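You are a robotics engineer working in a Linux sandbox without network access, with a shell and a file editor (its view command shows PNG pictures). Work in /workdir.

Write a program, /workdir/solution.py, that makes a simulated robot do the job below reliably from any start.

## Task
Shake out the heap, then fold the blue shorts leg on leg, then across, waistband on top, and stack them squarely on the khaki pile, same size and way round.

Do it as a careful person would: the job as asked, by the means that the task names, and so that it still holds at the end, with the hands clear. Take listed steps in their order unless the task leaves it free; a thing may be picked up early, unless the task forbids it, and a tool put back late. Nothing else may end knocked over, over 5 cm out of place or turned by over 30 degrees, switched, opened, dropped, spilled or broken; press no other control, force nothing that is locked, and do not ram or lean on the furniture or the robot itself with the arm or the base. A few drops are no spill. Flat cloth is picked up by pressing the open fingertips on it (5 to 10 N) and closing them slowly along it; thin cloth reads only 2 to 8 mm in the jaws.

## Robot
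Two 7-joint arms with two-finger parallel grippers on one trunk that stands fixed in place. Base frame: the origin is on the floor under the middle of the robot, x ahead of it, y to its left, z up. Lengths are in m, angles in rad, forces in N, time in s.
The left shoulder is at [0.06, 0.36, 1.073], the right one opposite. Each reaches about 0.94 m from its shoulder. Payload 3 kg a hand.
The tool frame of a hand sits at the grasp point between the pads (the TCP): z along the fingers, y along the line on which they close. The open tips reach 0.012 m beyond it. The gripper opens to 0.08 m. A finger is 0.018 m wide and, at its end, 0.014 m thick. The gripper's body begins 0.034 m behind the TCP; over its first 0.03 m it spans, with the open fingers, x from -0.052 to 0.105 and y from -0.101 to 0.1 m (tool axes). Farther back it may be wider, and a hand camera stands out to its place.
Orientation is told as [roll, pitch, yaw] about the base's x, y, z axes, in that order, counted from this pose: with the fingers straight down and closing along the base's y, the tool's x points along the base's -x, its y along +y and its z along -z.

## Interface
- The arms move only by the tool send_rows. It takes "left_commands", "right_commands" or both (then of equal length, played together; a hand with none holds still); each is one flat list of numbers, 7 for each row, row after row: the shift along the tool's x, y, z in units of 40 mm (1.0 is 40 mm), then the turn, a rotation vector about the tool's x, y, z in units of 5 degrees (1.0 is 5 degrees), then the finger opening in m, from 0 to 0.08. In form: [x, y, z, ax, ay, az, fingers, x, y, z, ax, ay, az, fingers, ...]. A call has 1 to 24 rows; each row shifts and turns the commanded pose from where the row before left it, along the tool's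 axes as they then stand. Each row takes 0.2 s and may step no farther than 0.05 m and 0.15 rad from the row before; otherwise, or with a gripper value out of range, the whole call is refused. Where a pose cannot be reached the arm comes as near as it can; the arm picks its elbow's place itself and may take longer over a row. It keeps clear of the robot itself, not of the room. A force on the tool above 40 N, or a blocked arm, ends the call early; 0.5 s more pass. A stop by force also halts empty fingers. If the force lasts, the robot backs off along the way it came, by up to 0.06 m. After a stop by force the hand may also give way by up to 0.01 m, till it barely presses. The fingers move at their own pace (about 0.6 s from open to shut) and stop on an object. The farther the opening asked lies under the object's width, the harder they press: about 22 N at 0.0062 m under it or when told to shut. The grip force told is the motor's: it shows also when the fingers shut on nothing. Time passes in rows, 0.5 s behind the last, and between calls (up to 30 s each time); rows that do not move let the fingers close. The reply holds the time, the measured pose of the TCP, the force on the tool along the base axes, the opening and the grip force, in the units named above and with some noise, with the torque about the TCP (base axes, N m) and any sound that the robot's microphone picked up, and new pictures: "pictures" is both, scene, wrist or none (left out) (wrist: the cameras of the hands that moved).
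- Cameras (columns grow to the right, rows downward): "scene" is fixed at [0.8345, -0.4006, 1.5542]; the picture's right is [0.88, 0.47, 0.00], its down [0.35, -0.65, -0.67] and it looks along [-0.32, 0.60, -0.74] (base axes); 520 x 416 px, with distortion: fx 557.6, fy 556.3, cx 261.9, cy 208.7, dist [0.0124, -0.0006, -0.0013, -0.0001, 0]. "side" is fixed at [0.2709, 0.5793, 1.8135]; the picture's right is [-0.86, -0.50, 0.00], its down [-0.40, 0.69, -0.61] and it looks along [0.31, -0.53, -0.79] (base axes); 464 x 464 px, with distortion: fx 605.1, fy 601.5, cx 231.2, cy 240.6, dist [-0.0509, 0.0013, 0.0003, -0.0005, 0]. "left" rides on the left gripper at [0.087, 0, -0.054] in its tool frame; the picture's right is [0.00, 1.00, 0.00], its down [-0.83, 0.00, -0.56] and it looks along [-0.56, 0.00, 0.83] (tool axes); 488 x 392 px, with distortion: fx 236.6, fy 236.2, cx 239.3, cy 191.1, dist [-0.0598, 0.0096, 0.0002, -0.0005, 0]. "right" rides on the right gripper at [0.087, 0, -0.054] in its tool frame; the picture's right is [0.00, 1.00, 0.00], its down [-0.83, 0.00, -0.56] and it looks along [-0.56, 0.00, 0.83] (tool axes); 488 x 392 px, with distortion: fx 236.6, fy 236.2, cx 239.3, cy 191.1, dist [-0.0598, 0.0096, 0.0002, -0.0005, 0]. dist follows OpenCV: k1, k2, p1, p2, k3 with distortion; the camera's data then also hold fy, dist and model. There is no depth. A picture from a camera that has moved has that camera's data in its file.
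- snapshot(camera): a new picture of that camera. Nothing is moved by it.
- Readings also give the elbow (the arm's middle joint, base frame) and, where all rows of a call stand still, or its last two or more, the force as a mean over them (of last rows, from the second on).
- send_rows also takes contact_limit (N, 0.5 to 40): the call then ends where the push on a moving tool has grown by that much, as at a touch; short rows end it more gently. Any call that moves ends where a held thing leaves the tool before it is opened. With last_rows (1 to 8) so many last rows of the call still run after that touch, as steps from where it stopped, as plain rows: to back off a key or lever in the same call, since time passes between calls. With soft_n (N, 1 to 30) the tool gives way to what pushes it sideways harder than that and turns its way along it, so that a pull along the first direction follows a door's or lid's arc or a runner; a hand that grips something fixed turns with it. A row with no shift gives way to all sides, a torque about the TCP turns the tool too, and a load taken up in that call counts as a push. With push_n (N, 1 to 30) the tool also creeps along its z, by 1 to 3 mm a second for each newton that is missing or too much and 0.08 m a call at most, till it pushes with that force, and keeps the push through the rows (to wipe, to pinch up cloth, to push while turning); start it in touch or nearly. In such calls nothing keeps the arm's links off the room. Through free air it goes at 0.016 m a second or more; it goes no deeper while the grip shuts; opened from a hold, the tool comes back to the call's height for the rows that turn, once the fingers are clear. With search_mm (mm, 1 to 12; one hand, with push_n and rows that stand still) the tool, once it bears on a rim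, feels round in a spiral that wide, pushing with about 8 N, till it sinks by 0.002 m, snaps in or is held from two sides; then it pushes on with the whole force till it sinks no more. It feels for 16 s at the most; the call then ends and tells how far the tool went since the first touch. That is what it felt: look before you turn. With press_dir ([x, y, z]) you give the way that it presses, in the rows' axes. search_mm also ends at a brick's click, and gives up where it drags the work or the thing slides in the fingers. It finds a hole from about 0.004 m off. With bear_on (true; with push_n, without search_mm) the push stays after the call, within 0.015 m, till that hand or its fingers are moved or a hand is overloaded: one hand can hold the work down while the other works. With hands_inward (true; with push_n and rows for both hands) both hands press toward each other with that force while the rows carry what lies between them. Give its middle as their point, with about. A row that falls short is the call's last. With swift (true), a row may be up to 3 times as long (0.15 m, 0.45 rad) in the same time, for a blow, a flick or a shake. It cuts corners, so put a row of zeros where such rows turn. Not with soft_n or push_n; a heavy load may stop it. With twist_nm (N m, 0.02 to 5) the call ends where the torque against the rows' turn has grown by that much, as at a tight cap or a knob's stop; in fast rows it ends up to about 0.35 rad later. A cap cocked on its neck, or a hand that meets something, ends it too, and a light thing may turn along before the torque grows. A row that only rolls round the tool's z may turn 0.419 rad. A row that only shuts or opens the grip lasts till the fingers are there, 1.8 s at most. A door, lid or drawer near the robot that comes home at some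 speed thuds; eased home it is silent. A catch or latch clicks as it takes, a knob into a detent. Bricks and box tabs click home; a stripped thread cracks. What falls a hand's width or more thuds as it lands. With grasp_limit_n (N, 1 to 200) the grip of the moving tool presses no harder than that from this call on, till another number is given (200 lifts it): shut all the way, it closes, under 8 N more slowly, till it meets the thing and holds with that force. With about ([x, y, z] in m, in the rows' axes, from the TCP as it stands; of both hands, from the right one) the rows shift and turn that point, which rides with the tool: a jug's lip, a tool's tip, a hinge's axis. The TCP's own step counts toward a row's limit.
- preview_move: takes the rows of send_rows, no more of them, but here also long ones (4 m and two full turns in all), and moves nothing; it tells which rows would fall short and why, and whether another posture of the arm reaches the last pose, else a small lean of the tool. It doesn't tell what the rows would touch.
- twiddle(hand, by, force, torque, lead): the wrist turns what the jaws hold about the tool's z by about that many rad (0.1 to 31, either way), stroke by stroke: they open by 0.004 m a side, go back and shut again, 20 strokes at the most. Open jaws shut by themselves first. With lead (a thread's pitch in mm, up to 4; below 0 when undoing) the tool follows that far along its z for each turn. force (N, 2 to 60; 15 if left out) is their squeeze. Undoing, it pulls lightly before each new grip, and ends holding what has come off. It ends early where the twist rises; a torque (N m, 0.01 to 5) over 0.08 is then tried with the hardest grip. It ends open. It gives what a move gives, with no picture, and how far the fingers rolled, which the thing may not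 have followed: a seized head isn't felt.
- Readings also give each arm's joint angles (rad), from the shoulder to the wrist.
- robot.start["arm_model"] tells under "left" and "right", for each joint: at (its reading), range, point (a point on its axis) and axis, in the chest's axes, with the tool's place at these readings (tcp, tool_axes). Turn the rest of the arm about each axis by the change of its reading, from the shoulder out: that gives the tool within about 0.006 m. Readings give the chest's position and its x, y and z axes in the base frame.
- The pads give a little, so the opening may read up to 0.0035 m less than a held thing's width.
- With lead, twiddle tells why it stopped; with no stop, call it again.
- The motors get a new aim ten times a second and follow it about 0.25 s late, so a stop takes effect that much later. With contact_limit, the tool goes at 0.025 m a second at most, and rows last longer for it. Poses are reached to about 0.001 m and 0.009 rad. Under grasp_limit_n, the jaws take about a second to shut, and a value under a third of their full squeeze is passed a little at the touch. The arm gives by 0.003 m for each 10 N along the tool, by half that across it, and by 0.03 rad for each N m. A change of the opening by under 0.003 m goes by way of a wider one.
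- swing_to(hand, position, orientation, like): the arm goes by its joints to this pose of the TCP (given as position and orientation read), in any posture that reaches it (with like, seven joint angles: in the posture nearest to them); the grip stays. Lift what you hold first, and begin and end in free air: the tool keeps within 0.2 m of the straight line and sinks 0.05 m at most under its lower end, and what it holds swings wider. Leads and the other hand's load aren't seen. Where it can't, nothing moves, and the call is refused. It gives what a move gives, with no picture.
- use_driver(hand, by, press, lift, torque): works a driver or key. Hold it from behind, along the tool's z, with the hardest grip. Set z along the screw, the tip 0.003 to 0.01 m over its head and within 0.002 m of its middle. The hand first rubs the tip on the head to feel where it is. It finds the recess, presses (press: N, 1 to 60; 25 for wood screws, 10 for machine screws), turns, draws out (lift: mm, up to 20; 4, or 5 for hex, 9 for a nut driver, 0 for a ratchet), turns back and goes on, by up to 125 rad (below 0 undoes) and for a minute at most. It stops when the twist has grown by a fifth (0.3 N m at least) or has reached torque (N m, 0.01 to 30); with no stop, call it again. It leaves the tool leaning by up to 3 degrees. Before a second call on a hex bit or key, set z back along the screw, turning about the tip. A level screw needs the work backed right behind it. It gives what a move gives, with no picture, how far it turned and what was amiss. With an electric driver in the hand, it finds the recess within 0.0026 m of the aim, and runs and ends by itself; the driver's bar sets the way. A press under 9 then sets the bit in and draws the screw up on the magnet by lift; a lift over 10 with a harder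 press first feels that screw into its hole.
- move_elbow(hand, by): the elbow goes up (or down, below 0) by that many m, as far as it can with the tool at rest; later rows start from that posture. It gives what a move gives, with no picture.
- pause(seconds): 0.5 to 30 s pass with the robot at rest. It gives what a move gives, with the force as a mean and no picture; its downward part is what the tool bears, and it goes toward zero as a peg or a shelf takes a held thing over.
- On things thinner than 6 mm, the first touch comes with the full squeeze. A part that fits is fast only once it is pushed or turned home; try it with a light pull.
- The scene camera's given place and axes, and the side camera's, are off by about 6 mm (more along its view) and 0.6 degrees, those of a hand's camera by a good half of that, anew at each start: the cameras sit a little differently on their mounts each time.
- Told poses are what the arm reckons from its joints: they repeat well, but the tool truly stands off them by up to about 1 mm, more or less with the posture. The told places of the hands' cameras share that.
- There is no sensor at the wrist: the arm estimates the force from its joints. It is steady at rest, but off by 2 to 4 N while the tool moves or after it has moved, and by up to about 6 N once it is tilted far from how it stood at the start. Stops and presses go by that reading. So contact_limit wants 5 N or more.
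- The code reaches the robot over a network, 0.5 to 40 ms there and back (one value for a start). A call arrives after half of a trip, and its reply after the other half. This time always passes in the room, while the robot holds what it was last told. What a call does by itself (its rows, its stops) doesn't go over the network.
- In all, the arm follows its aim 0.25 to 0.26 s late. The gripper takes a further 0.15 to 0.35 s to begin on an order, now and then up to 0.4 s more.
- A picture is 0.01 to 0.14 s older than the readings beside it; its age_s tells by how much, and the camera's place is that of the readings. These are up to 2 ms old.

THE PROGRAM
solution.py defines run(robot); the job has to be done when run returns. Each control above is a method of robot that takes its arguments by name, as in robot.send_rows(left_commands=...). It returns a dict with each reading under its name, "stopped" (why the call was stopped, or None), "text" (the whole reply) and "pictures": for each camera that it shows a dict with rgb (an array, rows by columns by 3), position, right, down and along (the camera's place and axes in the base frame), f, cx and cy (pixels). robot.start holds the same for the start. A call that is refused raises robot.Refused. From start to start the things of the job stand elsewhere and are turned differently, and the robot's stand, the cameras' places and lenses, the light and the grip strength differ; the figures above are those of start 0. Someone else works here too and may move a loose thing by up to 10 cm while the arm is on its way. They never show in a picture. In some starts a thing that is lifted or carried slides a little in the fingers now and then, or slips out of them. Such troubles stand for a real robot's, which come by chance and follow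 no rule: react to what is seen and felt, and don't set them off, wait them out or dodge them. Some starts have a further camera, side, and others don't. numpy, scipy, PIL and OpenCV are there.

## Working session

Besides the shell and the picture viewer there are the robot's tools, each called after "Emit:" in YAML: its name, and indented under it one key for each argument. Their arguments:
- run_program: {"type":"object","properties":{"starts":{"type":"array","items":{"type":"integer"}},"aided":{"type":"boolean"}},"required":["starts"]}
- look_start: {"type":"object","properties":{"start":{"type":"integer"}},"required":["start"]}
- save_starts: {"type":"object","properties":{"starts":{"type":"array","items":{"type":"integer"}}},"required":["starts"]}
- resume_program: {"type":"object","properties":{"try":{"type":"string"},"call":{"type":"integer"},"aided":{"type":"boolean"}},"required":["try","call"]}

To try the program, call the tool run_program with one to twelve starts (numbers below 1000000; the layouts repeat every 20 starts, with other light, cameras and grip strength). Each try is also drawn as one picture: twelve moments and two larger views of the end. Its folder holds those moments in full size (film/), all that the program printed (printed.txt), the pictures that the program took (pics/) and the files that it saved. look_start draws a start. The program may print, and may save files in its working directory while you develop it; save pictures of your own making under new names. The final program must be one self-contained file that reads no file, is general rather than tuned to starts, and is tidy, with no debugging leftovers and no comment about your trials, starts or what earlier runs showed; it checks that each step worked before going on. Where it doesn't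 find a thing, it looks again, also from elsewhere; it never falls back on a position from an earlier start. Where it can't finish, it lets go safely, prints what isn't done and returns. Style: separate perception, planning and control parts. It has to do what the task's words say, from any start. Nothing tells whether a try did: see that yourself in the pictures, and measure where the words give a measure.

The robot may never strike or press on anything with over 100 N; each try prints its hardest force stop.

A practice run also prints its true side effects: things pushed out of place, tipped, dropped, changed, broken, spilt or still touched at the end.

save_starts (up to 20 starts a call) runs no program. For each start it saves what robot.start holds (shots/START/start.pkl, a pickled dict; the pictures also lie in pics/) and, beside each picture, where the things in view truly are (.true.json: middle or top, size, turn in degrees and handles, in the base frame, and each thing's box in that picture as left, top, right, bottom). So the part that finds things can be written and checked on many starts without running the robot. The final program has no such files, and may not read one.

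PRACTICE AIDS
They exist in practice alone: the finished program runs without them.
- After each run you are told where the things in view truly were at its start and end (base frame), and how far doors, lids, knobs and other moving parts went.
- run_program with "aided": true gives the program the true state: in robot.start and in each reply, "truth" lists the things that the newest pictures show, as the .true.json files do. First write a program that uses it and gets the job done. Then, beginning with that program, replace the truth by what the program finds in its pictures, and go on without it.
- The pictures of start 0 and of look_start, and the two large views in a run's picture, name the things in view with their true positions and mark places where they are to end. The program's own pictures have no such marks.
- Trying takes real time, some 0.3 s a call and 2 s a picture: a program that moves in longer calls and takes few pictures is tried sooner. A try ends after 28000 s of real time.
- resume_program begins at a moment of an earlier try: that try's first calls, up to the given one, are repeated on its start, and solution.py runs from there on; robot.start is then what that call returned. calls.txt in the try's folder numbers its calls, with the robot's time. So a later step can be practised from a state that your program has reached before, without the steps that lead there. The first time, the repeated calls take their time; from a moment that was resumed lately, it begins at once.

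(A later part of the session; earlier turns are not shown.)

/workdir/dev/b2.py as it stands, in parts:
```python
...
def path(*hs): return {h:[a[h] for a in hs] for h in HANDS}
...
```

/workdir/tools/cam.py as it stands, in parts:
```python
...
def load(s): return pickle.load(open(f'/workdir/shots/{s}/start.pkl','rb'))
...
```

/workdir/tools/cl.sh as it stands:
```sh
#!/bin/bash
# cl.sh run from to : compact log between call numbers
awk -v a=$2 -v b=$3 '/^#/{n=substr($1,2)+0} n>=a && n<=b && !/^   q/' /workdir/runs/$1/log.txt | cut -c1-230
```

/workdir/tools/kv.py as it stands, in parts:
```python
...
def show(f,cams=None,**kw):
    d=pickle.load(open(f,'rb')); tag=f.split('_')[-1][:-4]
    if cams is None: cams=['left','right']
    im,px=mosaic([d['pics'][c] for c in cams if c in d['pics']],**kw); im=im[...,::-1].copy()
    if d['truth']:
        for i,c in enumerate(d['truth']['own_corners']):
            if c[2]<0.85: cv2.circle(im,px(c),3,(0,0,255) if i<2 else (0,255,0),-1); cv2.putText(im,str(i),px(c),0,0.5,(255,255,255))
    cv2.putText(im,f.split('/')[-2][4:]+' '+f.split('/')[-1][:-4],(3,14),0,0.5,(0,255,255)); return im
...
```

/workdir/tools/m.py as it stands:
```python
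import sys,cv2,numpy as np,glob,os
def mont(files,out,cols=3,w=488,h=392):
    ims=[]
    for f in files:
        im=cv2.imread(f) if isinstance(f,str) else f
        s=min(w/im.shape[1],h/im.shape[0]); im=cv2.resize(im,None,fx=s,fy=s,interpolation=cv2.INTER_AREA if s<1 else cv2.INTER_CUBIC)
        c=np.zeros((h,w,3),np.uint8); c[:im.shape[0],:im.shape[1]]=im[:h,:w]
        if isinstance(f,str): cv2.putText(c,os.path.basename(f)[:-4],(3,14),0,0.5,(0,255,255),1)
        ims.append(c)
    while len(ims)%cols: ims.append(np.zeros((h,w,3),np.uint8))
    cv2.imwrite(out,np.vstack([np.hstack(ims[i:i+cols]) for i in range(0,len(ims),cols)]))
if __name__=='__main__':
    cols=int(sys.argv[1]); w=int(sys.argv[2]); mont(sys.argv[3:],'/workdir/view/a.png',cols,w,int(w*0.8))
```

View /workdir/view/a.png

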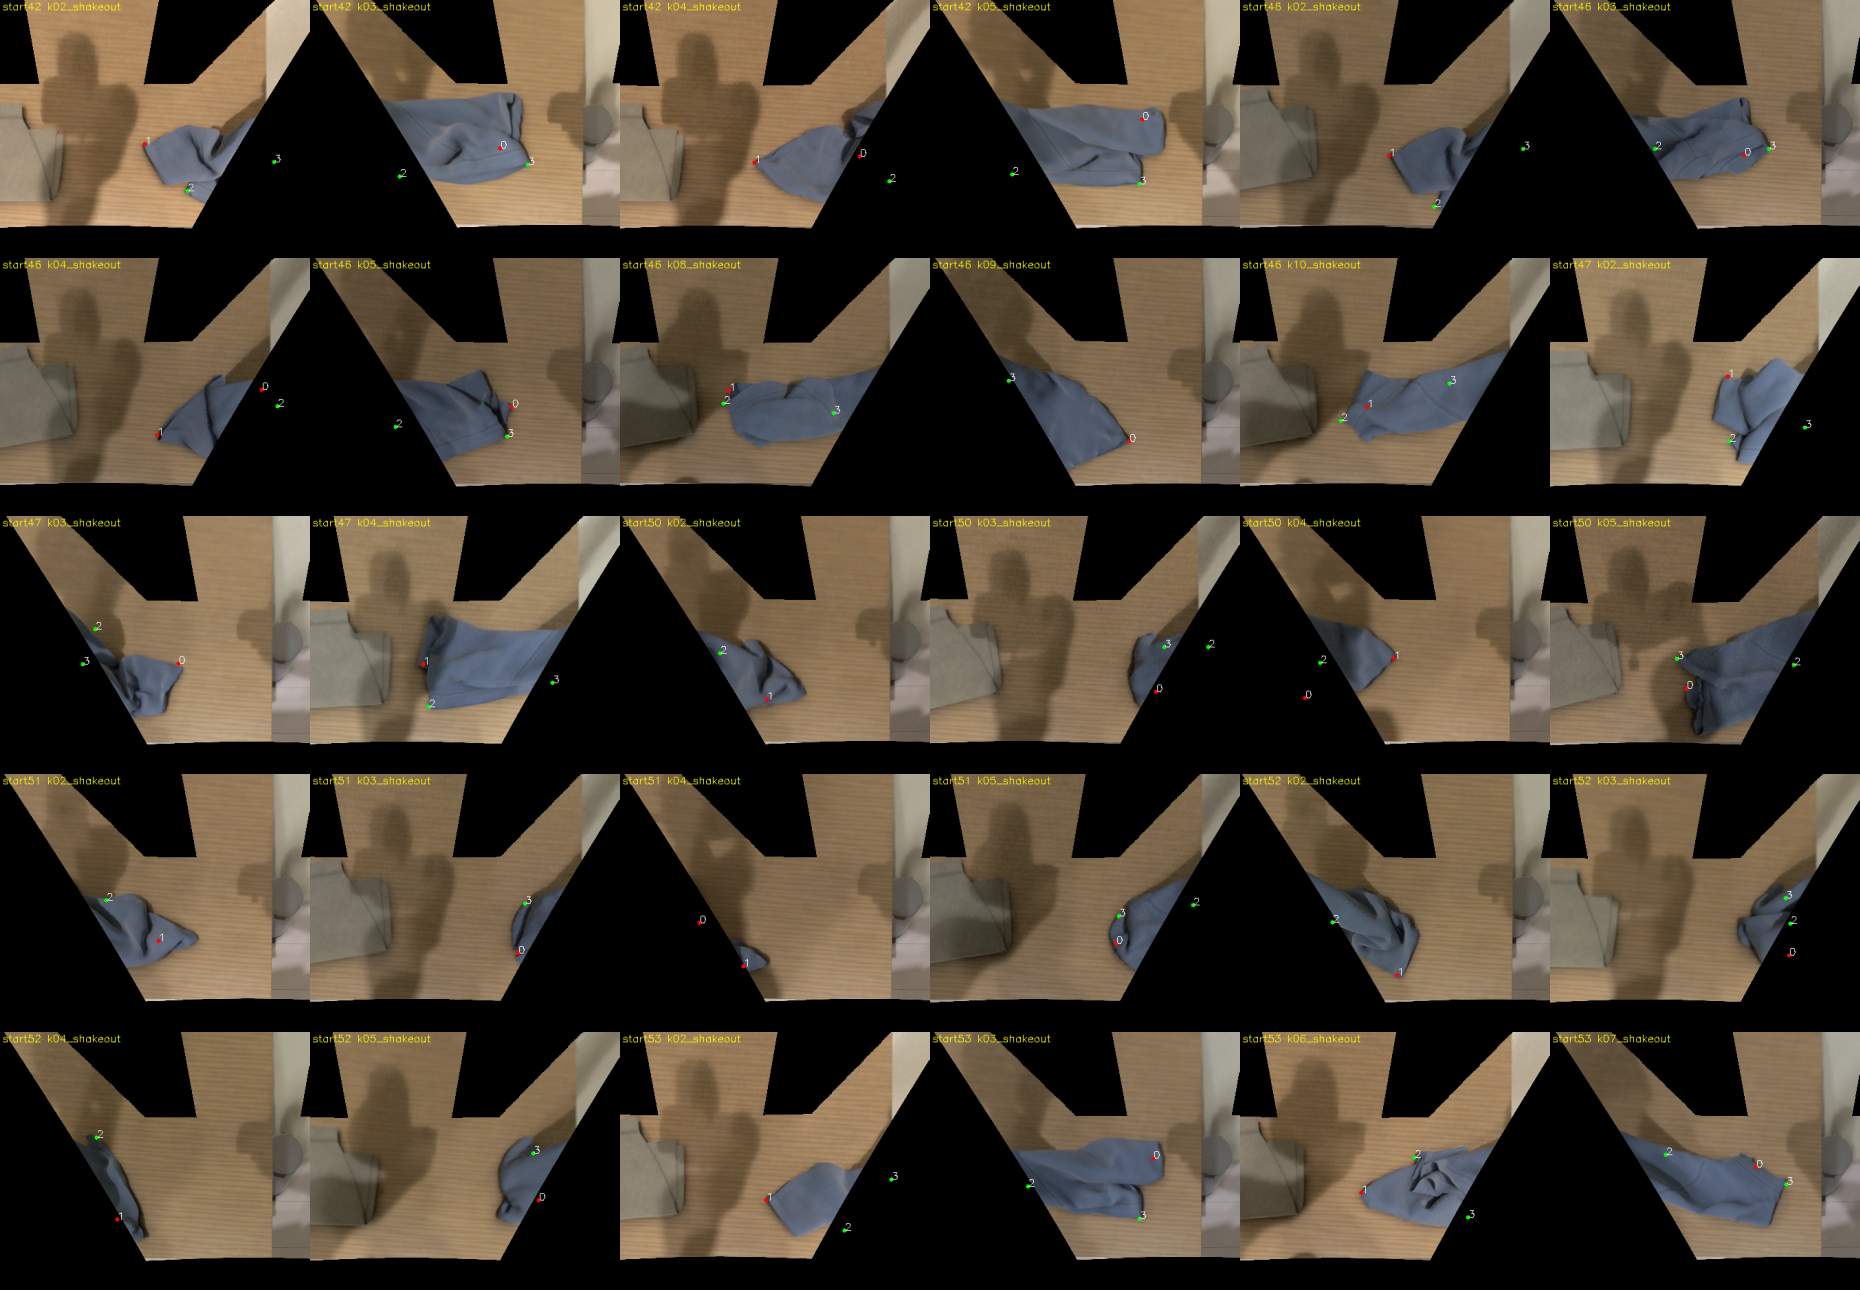

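```bash
cd /workdir; ls runs/022_start5[012]/film; tools/cl.sh 022_start51 1 32 | cut -c1-200; python - <<'EOF'
from PIL import Image
import glob
fs=[f for s in (50,51,52) for f in sorted(glob.glob(f'/workdir/runs/022_start{s}/film/*.png'))[:4]]
im=Image.new('RGB',(4*480,3*300))
for i,f in enumerate(fs): im.paste(Image.open(f).resize((480,300),Image.LANCZOS),(i%4*480,i//4*300))
im.point(lambda v:min(255,int(255*(v/255)**0.7))).save('/workdir/view/a.png')
EOF
```

```text
runs/022_start50/film:
00_0s.png
01_19s.png
02_42s.png
03_64s.png
04_85s.png
05_105s.png
06_119s.png
07_150s.png
08_182s.png
09_221s.png
10_266s.png
11_297s.png

runs/022_start51/film:
00_0s.png
01_19s.png
02_42s.png
03_66s.png
04_85s.png
05_107s.png
06_126s.png
07_151s.png
08_180s.png
09_233s.png
10_282s.png
11_316s.png

runs/022_start52/film:
00_0s.png
01_21s.png
02_45s.png
03_66s.png
04_87s.png
05_119s.png
06_150s.png
07_205s.png
08_243s.png
09_290s.png
10_365s.png
11_416s.png
#1 send 5r real 2 t 1.6 L[0.4407, 0.3297, 1.17] g0.08 F[-0.6, -0.6, 0.0] R[0.4409, -0.0205, 1.1696] g0.08 F[0.7, 1.2, 0.4]
KEEP 1 assessHEAP after call 3
STEP pick_up after call 3 t 1.6
#4 send 9r real 5 t 4.4 L[0.5793, 0.2115, 0.9249] g0.08 F[-1.6, 3.3, 0.5] R[0.4193, -0.2497, 1.1004] g0.08 F[-1.8, 1.4, -1.8]
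#5 send 4r real 24 t 5.8 L[0.58, 0.2115, 0.7842] g0.06 F[-3.3, 1.1, 0.2] R[0.4198, -0.2496, 1.0999] g0.08 F[-0.9, 0.4, -1.7]
   T [[0.506, 0.144, 0.752], [0.522, 0.014, 0.751], [0.637, 0.006, 0.755], [0.652, 0.162, 0.752]] neck [0.58, 0.049, 0.752] open 0.19 top 0.841
#6 send 1r real 50 t 7.5 L[0.58, 0.2113, 0.7669] g0.06 F[-1.5, 0.8, 1.6] R[0.4198, -0.2495, 1.0999] g0.08 F[-1.2, 0.2, -1.5]
    | stopped in row 1 (left hand): the force on the tool changed by as much as was asked; the commanded pose now lies on the row's line, as far along as the tool got
   T [[0.506, 0.144, 0.752], [0.522, 0.013, 0.751], [0.637, 0.006, 0.755], [0.653, 0.162, 0.752]] neck [0.58, 0.049, 0.752] open 0.19 top 0.831
#7 send 8r real 90 t 11.7 L[0.5803, 0.2117, 0.7668] g0.0085 F[-4.2, 0.6, 6.9] R[0.4197, -0.2495, 1.0999] g0.08 F[-1.9, -0.6, -0.5]
   T [[0.506, 0.144, 0.752], [0.522, 0.013, 0.751], [0.638, 0.006, 0.755], [0.642, 0.183, 0.756]] neck [0.58, 0.049, 0.752] open 0.18 top 0.831
STEP shake_out after call 7 t 11.7
#8 send 10r real 74 t 14.3 L[0.4781, 0.0995, 1.518] g0.0078 F[-1.1, 2.1, -4.9] R[0.4199, -0.2496, 1.0998] g0.08 F[-1.4, 0.4, -1.2]
   T [[0.489, 0.081, 1.444], [0.429, -0.033, 0.958], [0.613, 0.141, 1.184], [0.463, 0.125, 1.471]] neck [0.522, 0.156, 1.329] open 0.13 top 1.533
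#9 send 4r real 27 t 16.0 L[0.4789, 0.1003, 1.5179] g0.0077 F[-2.6, 3.0, -3.2] R[0.4199, -0.2493, 1.0999] g0.08 F[-0.3, 0.0, -1.0]
   T [[0.484, 0.084, 1.444], [0.447, 0.033, 0.943], [0.614, 0.145, 1.181], [0.459, 0.127, 1.474]] neck [0.519, 0.158, 1.315] open 0.1 top 1.533
#10 send 11r real 35 t 18.8 L[0.497, 0.3932, 1.02] g0.0074 F[-2.1, -0.9, -1.3] R[0.4204, -0.0946, 1.0494] g0.08 F[-1.5, 1.7, -1.2]
   T [[0.484, 0.382, 0.927], [0.465, 0.17, 0.752], [0.584, 0.321, 0.753], [0.486, 0.441, 0.964]] neck [0.492, 0.376, 0.779] open 0.21 top 1.041
   T [[0.484, 0.382, 0.927], [0.465, 0.17, 0.752], [0.584, 0.321, 0.753], [0.486, 0.441, 0.964]] neck [0.492, 0.376, 0.779] open 0.21 top 1.041
KEEP 2 shakeout after call 11
#12 send 9r real 25 t 21.1 L[0.4983, 0.3929, 1.0198] g0.0074 F[-1.1, -0.4, -3.0] R[0.4719, 0.0872, 0.7677] g0.06 F[0.1, 0.9, 1.0]
   T [[0.486, 0.381, 0.926], [0.465, 0.17, 0.752], [0.584, 0.321, 0.753], [0.489, 0.442, 0.964]] neck [0.492, 0.377, 0.779] open 0.21 top 1.04
#13 send 8r real 84 t 29.1 L[0.4981, 0.3929, 1.0199] g0.0074 F[-1.7, 0.2, -1.1] R[0.472, 0.0875, 0.7627] g0.0061 F[-2.0, 0.9, 6.3]
   T [[0.486, 0.381, 0.926], [0.467, 0.169, 0.752], [0.584, 0.321, 0.753], [0.489, 0.442, 0.964]] neck [0.491, 0.376, 0.779] open 0.21 top 1.041
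#14 send 3r real 20 t 30.7 L[0.4981, 0.3635, 0.9999] g0.0074 F[-1.3, -2.0, -1.0] R[0.4722, 0.0871, 0.9612] g0.0053 F[-1.4, 1.9, -2.6]
   T [[0.486, 0.351, 0.906], [0.477, 0.107, 0.899], [0.58, 0.254, 0.755], [0.489, 0.412, 0.943]] neck [0.49, 0.344, 0.759] open 0.18 top 1.02
#15 send 4r real 24 t 32.8 L[0.4986, 0.3627, 1.0794] g0.08 F[-3.1, -0.1, -1.5] R[0.4722, 0.087, 0.9612] g0.0053 F[-0.8, 1.3, -2.0]
   T [[0.489, 0.359, 0.758], [0.477, 0.105, 0.899], [0.58, 0.25, 0.756], [0.522, 0.433, 0.783]] neck [0.497, 0.336, 0.752] open 0.25 top 0.985
#16 send 12r real 38 t 35.9 L[0.4177, 0.5171, 1.1005] g0.08 F[-3.0, 2.2, -1.1] R[0.4804, 0.1654, 1.5201] g0.0051 F[-4.4, 4.0, -4.4]
   T [[0.513, 0.237, 0.954], [0.492, 0.177, 1.473], [0.596, 0.178, 1.269], [0.491, 0.375, 1.045]] neck [0.534, 0.258, 1.16] open 0.12 top 1.541
#17 send 10r real 37 t 39.2 L[0.4185, 0.3624, 1.0488] g0.08 F[-1.2, 2.2, 0.4] R[0.4993, -0.1243, 1.1305] g0.005 F[0.0, -0.4, -3.3]
   T [[0.43, 0.026, 0.752], [0.502, -0.127, 1.065], [0.586, -0.161, 0.852], [0.573, 0.007, 0.754]] neck [0.581, -0.037, 0.759] open 0.17 top 1.15
   T [[0.43, 0.026, 0.752], [0.502, -0.127, 1.065], [0.586, -0.158, 0.852], [0.573, 0.007, 0.754]] neck [0.581, -0.037, 0.759] open 0.17 top 1.15
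KEEP 3 shakeout after call 18
#19 send 9r real 26 t 41.7 L[0.4846, 0.0104, 0.7705] g0.0598 F[-2.3, 1.0, 12.1] R[0.4995, -0.1238, 1.1298] g0.005 F[0.8, 1.5, -5.6]
   T [[0.43, 0.026, 0.751], [0.503, -0.127, 1.061], [0.575, -0.164, 0.846], [0.574, 0.008, 0.752]] neck [0.595, -0.031, 0.758] open 0.17 top 1.148
#20 send 8r real 45 t 45.0 L[0.4851, 0.0109, 0.7735] g0.0101 F[-0.3, 0.7, 5.9] R[0.4997, -0.1239, 1.1302] g0.005 F[1.1, 1.6, -4.5]
   T [[0.43, 0.026, 0.752], [0.504, -0.126, 1.061], [0.577, -0.156, 0.846], [0.556, 0.017, 0.754]] neck [0.581, -0.02, 0.759] open 0.16 top 1.149
#21 send 3r real 40 t 47.6 L[0.4846, 0.0113, 0.9702] g0.009 F[-2.5, 0.9, -1.7] R[0.4998, -0.0959, 1.0008] g0.0048 F[-1.9, 1.3, 0.0]
   T [[0.497, 0.073, 0.752], [0.507, -0.103, 0.934], [0.618, -0.053, 0.756], [0.498, 0.031, 0.884]] neck [0.517, 0.041, 0.866] open 0.14 top 1.021
#22 send 4r real 29 t 49.9 L[0.4841, 0.0107, 0.9704] g0.009 F[-1.8, -0.6, -1.6] R[0.4991, -0.0959, 1.0805] g0.0797 F[-1.0, 1.4, -0.8]
   T [[0.497, 0.073, 0.752], [0.479, -0.153, 0.707], [0.619, -0.034, 0.753], [0.497, 0.031, 0.885]] neck [0.513, 0.044, 0.867] open 0.21 top 0.99
#23 send 12r real 43 t 53.3 L[0.4776, 0.1016, 1.5198] g0.0086 F[-2.7, 1.9, -4.5] R[0.419, -0.2505, 1.0998] g0.0797 F[-1.5, 0.7, -0.3]
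   T [[0.492, 0.105, 1.161], [0.412, 0.011, 1.042], [0.589, 0.034, 1.303], [0.53, 0.11, 1.452]] neck [0.552, 0.12, 1.447] open 0.11 top 1.534
#24 send 10r real 33 t 55.8 L[0.497, 0.3939, 1.1314] g0.0082 F[-5.0, 1.9, -2.5] R[0.4198, -0.095, 1.0497] g0.0797 F[-1.3, 2.5, -1.7]
   T [[0.518, 0.399, 0.784], [0.391, 0.272, 0.751], [0.591, 0.386, 0.883], [0.513, 0.434, 1.05]] neck [0.536, 0.446, 1.038] open 0.12 top 1.148
   T [[0.518, 0.399, 0.784], [0.391, 0.272, 0.751], [0.591, 0.379, 0.883], [0.513, 0.434, 1.05]] neck [0.536, 0.445, 1.037] open 0.12 top 1.148
KEEP 4 shakeout after call 25
#26 send 8r real 23 t 58.0 L[0.4983, 0.3938, 1.1313] g0.0082 F[-2.5, 0.2, -2.6] R[0.4064, 0.2324, 0.7688] g0.0597 F[-0.9, 0.3, -0.3]
   T [[0.519, 0.399, 0.784], [0.393, 0.277, 0.751], [0.592, 0.346, 0.883], [0.516, 0.433, 1.05]] neck [0.535, 0.438, 1.029] open 0.12 top 1.147
#27 send 8r real 18 t 60.1 L[0.4982, 0.3939, 1.1314] g0.0082 F[-2.6, 0.3, -2.0] R[0.4064, 0.2325, 0.7627] g0.0301 F[-1.0, 0.5, 0.5]
    | stopped in row 5 (right hand): the force on the tool passed its limit at 40 N (the readings are from after the stop); the commanded pose is now the measured one
   T [[0.519, 0.399, 0.784], [0.398, 0.276, 0.751], [0.594, 0.347, 0.884], [0.517, 0.433, 1.05]] neck [0.537, 0.438, 1.03] open 0.12 top 1.148
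#28 send 2r real 16 t 61.7 L[0.4981, 0.3939, 1.1314] g0.0082 F[-2.8, 0.1, -2.0] R[0.4067, 0.2327, 0.7639] g0.0067 F[-1.6, -0.1, 1.8]
   T [[0.519, 0.399, 0.784], [0.394, 0.273, 0.751], [0.594, 0.348, 0.884], [0.516, 0.433, 1.05]] neck [0.537, 0.438, 1.03] open 0.12 top 1.148
#29 send 3r real 60 t 65.7 L[0.4975, 0.3654, 1.0009] g0.0082 F[-1.5, 0.3, -0.4] R[0.4061, 0.2337, 0.9629] g0.0062 F[-0.6, 0.8, -2.5]
   T [[0.519, 0.4, 0.784], [0.393, 0.264, 0.935], [0.574, 0.293, 0.753], [0.513, 0.402, 0.918]] neck [0.536, 0.401, 0.894] open 0.15 top 1.017
#30 send 4r real 34 t 68.6 L[0.4979, 0.3649, 1.08] g0.0797 F[-1.4, 0.4, 0.0] R[0.406, 0.2338, 0.9629] g0.0062 F[-1.8, 1.1, -2.5]
   T [[0.518, 0.4, 0.783], [0.394, 0.262, 0.933], [0.592, 0.271, 0.756], [0.533, 0.406, 0.785]] neck [0.579, 0.349, 0.751] open 0.2 top 0.986
#31 send 12r real 57 t 72.2 L[0.4176, 0.519, 1.1018] g0.0797 F[-3.7, 0.6, 0.3] R[0.4787, 0.1655, 1.5214] g0.0061 F[-5.1, 1.8, -2.8]
   T [[0.435, 0.233, 0.929], [0.485, 0.187, 1.492], [0.546, 0.088, 1.229], [0.497, 0.285, 1.0]] neck [0.549, 0.181, 1.118] open 0.11 top 1.542
#32 send 10r real 39 t 75.0 L[0.4184, 0.3638, 1.0504] g0.0797 F[-2.5, 1.3, -0.4] R[0.4988, -0.1245, 1.1312] g0.0059 F[-2.5, 0.3, -1.0]
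   T [[0.458, 0.091, 0.752], [0.487, -0.122, 1.092], [0.571, -0.133, 0.797], [0.538, 0.082, 0.753]] neck [0.59, 0.032, 0.753] open 0.19 top 1.15
   T [[0.458, 0.091, 0.752], [0.487, -0.122, 1.092], [0.569, -0.133, 0.797], [0.538, 0.082, 0.753]] neck [0.59, 0.032, 0.753] open 0.19 top 1.15
KEEP 5 shakeout after call 33
```

View /workdir/view/a.png

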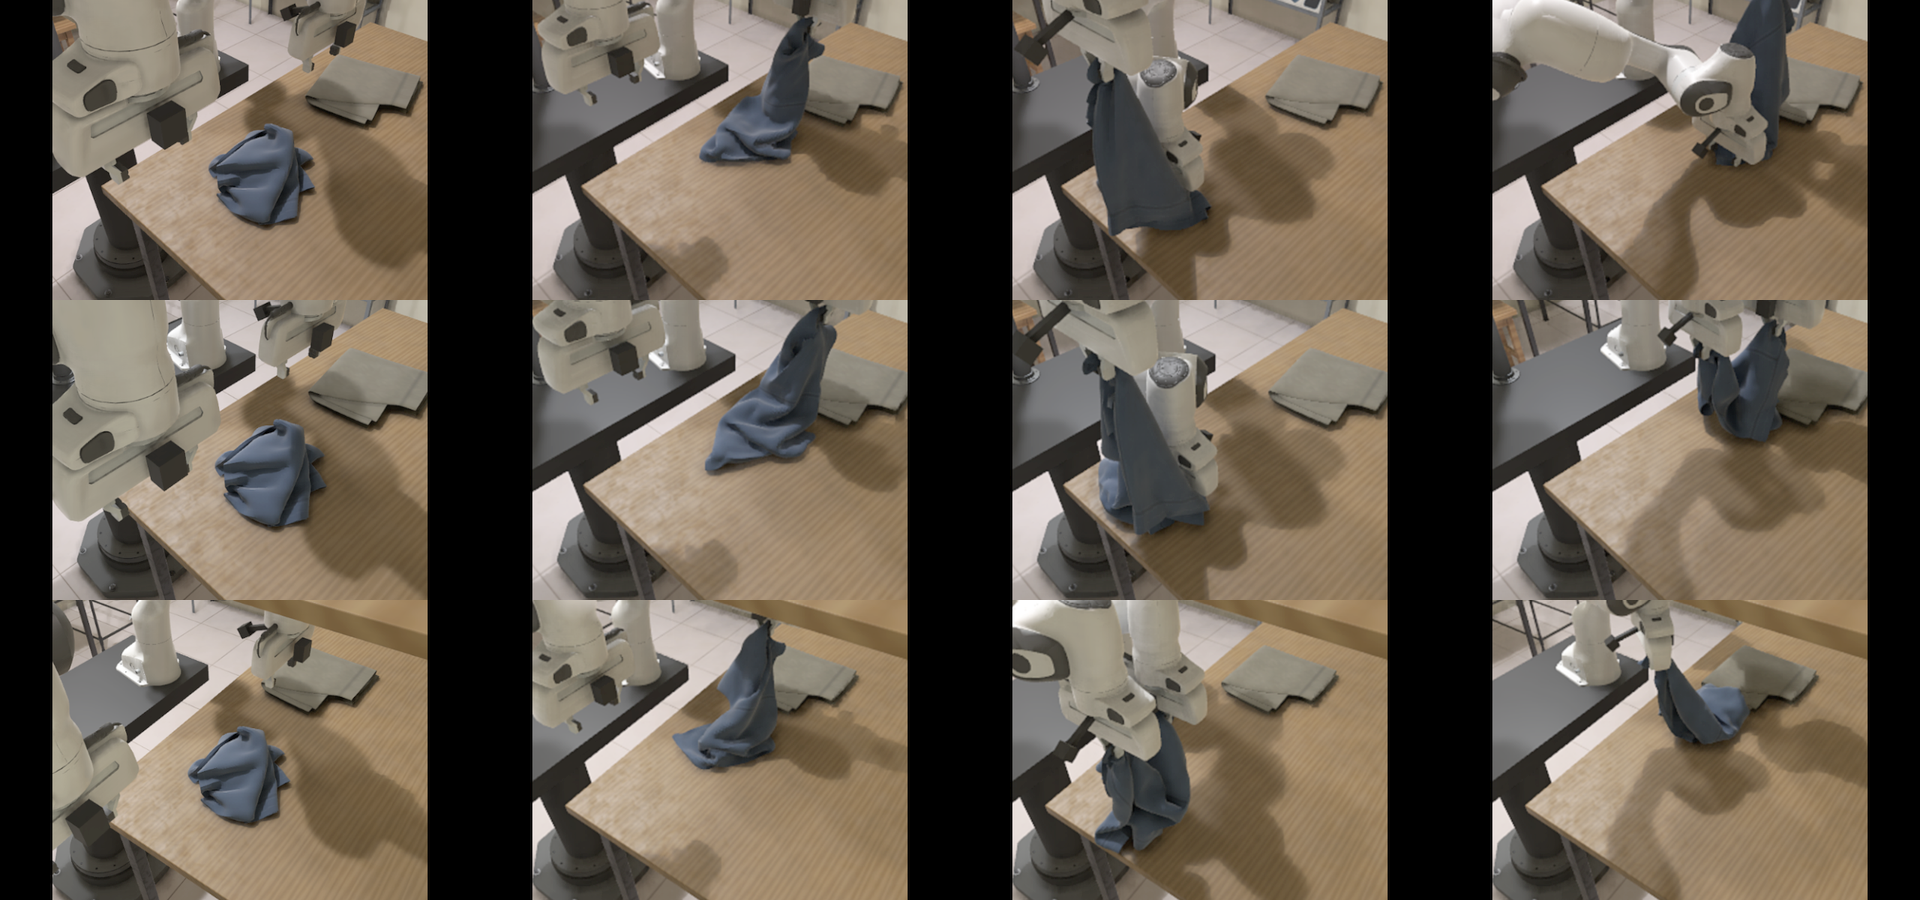

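```bash
cd /workdir; cat > tools/hv.py <<'EOF'
import sys; sys.path.insert(0,'/workdir/tools')
from kv import *
mode=sys.argv[1]; cols=int(sys.argv[2]); fs=[f for a in sys.argv[3:] for f in sorted(glob.glob('/workdir/runs/'+a))]
ims=[]
for f in fs:
    if mode=='half': ims.append(show(f,x0=0.27,x1=0.87,y0=-0.22,y1=0.22,res=0.0012))
    else:
        d=pickle.load(open(f,'rb')); k=d['khaki']; c=k['centre'] if k else (0.52,0.45)
        im=show(f,z=0.795,x0=c[0]-0.21,x1=c[0]+0.21,y0=c[1]-0.21,y1=c[1]+0.21,res=0.001)
        if k:
            h=np.radians(k['yaw']+90); R=np.array([[np.cos(h),np.sin(h)],[-np.sin(h),np.cos(h)]])
            q=np.array([[.139,.1585],[-.139,.1585],[-.139,-.1585],[.139,-.1585]])@R
            cv2.polylines(im,[np.int32(np.c_[210-q[:,1]*1000,210-q[:,0]*1000])],True,(0,255,255),1)
        ims.append(im)
h,w=ims[0].shape[:2]
mont(ims,'/workdir/view/a.png',cols,w,h)
EOF
python tools/hv.py half 5 '022_start42/k08*' '022_start44/k07*' '022_start46/k14*' '022_start49/k07*' '022_start50/k10*' '022_start52/k16*' '022_start53/k11*'; cp view/a.png view/b.png; python tools/hv.py pack 4 '022_start*/*checkstack*' '022_start*/*returnpile*'; grep -n "STEP fold_across" runs/022_start44/log.txt; tools/cl.sh 022_start44 72 84; grep -A1 -E "^#(7[5-9]) " runs/022_start44/log.txt | grep "  q"
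```

```text
169:STEP fold_across after call 68 t 181.8
#72 send 8r real 45 t 193.8 L[0.5578, 0.0877, 1.0883] g0.0062 F[0.3, -1.3, -1.6] R[0.5547, -0.0959, 1.0879] g0.0077 F[0.1, 0.1, 0.1]
   T [[0.534, -0.148, 0.9], [0.525, -0.068, 0.924], [0.631, -0.057, 0.848], [0.607, -0.029, 0.832]] neck [0.632, 0.118, 0.84] open 0.11 top 1.109
#73 send 12r real 73 t 196.7 L[0.6141, 0.5378, 1.0996] g0.0062 F[0.4, -4.2, -0.2] R[0.579, 0.3544, 1.1001] g0.0074 F[3.4, 1.7, 0.5]
   T [[0.596, 0.291, 0.916], [0.562, 0.37, 0.936], [0.655, 0.375, 0.871], [0.618, 0.412, 0.846]] neck [0.67, 0.549, 0.848] open 0.1 top 1.118
>> Setback: the left arm fell short of its path.
#74 send 5r real 41 t 198.8 L[0.614, 0.5383, 1.0992] g0.0062 F[1.3, -1.6, -1.9] R[0.5794, 0.3532, 1.1102] g0.0502 F[2.9, -2.5, 1.0]
   T [[0.58, 0.518, 0.801], [0.534, 0.526, 0.821], [0.634, 0.468, 0.823], [0.674, 0.476, 0.826]] neck [0.7, 0.58, 0.86] open 0.11 top 1.113
#75 send 9r real 42 t 202.7 L[0.6139, 0.5377, 1.0993] g0.0062 F[-0.6, -1.0, -0.9] R[0.4183, -0.2505, 1.0997] g0.08 F[-1.0, 0.8, 0.2]
   T [[0.568, 0.533, 0.804], [0.525, 0.529, 0.824], [0.606, 0.475, 0.824], [0.646, 0.478, 0.822]] neck [0.694, 0.578, 0.858] open 0.1 top 1.113
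#76 send 24r real 78 t 208.2 L[0.5404, 0.021, 0.9413] g0.0059 F[0.2, -0.7, -0.1] R[0.4184, -0.25, 1.1002] g0.08 F[-1.4, -1.2, -1.0]
   T [[0.545, -0.003, 0.751], [0.465, -0.02, 0.751], [0.56, -0.041, 0.751], [0.598, -0.04, 0.756]] neck [0.628, 0.058, 0.751] open 0.13 top 0.954
#77 send 2r real 19 t 209.2 L[0.5008, 0.0201, 0.8616] g0.0059 F[0.6, -0.3, 1.1] R[0.4184, -0.2502, 1.1002] g0.08 F[-1.2, 0.1, 0.6]
   T [[0.545, -0.003, 0.751], [0.465, -0.02, 0.751], [0.56, -0.041, 0.751], [0.599, -0.04, 0.756]] neck [0.628, 0.056, 0.751] open 0.15 top 0.876
#78 send 5r real 32 t 211.7 L[0.5006, 0.0207, 0.9693] g0.08 F[0.5, -0.8, 0.0] R[0.4185, -0.25, 1.1002] g0.08 F[-0.9, -1.2, -1.0]
   T [[0.545, -0.003, 0.751], [0.465, -0.02, 0.751], [0.56, -0.041, 0.751], [0.6, -0.04, 0.757]] neck [0.631, 0.061, 0.751] open 0.16 top 0.843
STEP assess after call 78 t 211.7
#79 send 7r real 7 t 213.8 L[0.4401, 0.3313, 1.1718] g0.08 F[0.1, -0.8, -0.9] R[0.4395, -0.0188, 1.1703] g0.08 F[-0.3, -1.3, -1.9]
KEEP 9 assessHEAP after call 81
STEP return_pile after call 81 t 213.8
#82 send 9r real 5 t 217.3 L[0.4384, 0.2685, 0.911] g0.08 F[-0.6, -1.2, 0.5] R[0.4191, -0.2497, 1.1007] g0.08 F[-0.2, -0.5, -0.9]
#83 send 3r real 2 t 219.4 L[0.4372, 0.2672, 0.8111] g0.08 F[1.5, -1.0, 0.6] R[0.4191, -0.2497, 1.1007] g0.08 F[-0.3, -1.4, 1.1]
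#84 send 1r real 2 t 221.5 L[0.4364, 0.2671, 0.7704] g0.08 F[-0.4, -0.7, 0.4] R[0.4192, -0.2497, 1.1007] g0.08 F[-1.2, -0.5, -1.1]
   q [0.524, -0.133, -0.883, 2.239, 0.595, 0.628, -2.621] [0.705, -0.602, -0.361, 2.539, -0.215, 1.178, 0.485]
   q [0.616, 0.192, 0.0, 2.367, 0.023, 0.15, -0.97] [0.705, -0.6, -0.358, 2.536, -0.216, 1.182, 0.485]
   q [0.649, 0.333, 0.009, 2.463, 0.007, -0.091, -0.922] [0.705, -0.6, -0.358, 2.536, -0.216, 1.182, 0.485]
   q [0.635, 0.051, 0.021, 2.471, 0.003, 0.182, -0.918] [0.705, -0.6, -0.358, 2.536, -0.216, 1.182, 0.485]
   q [0.26, -0.478, -0.155, 2.262, -0.054, 1.491, 0.136] [0.874, -0.096, -0.169, 1.902, 0.075, 1.443, 0.689]
```

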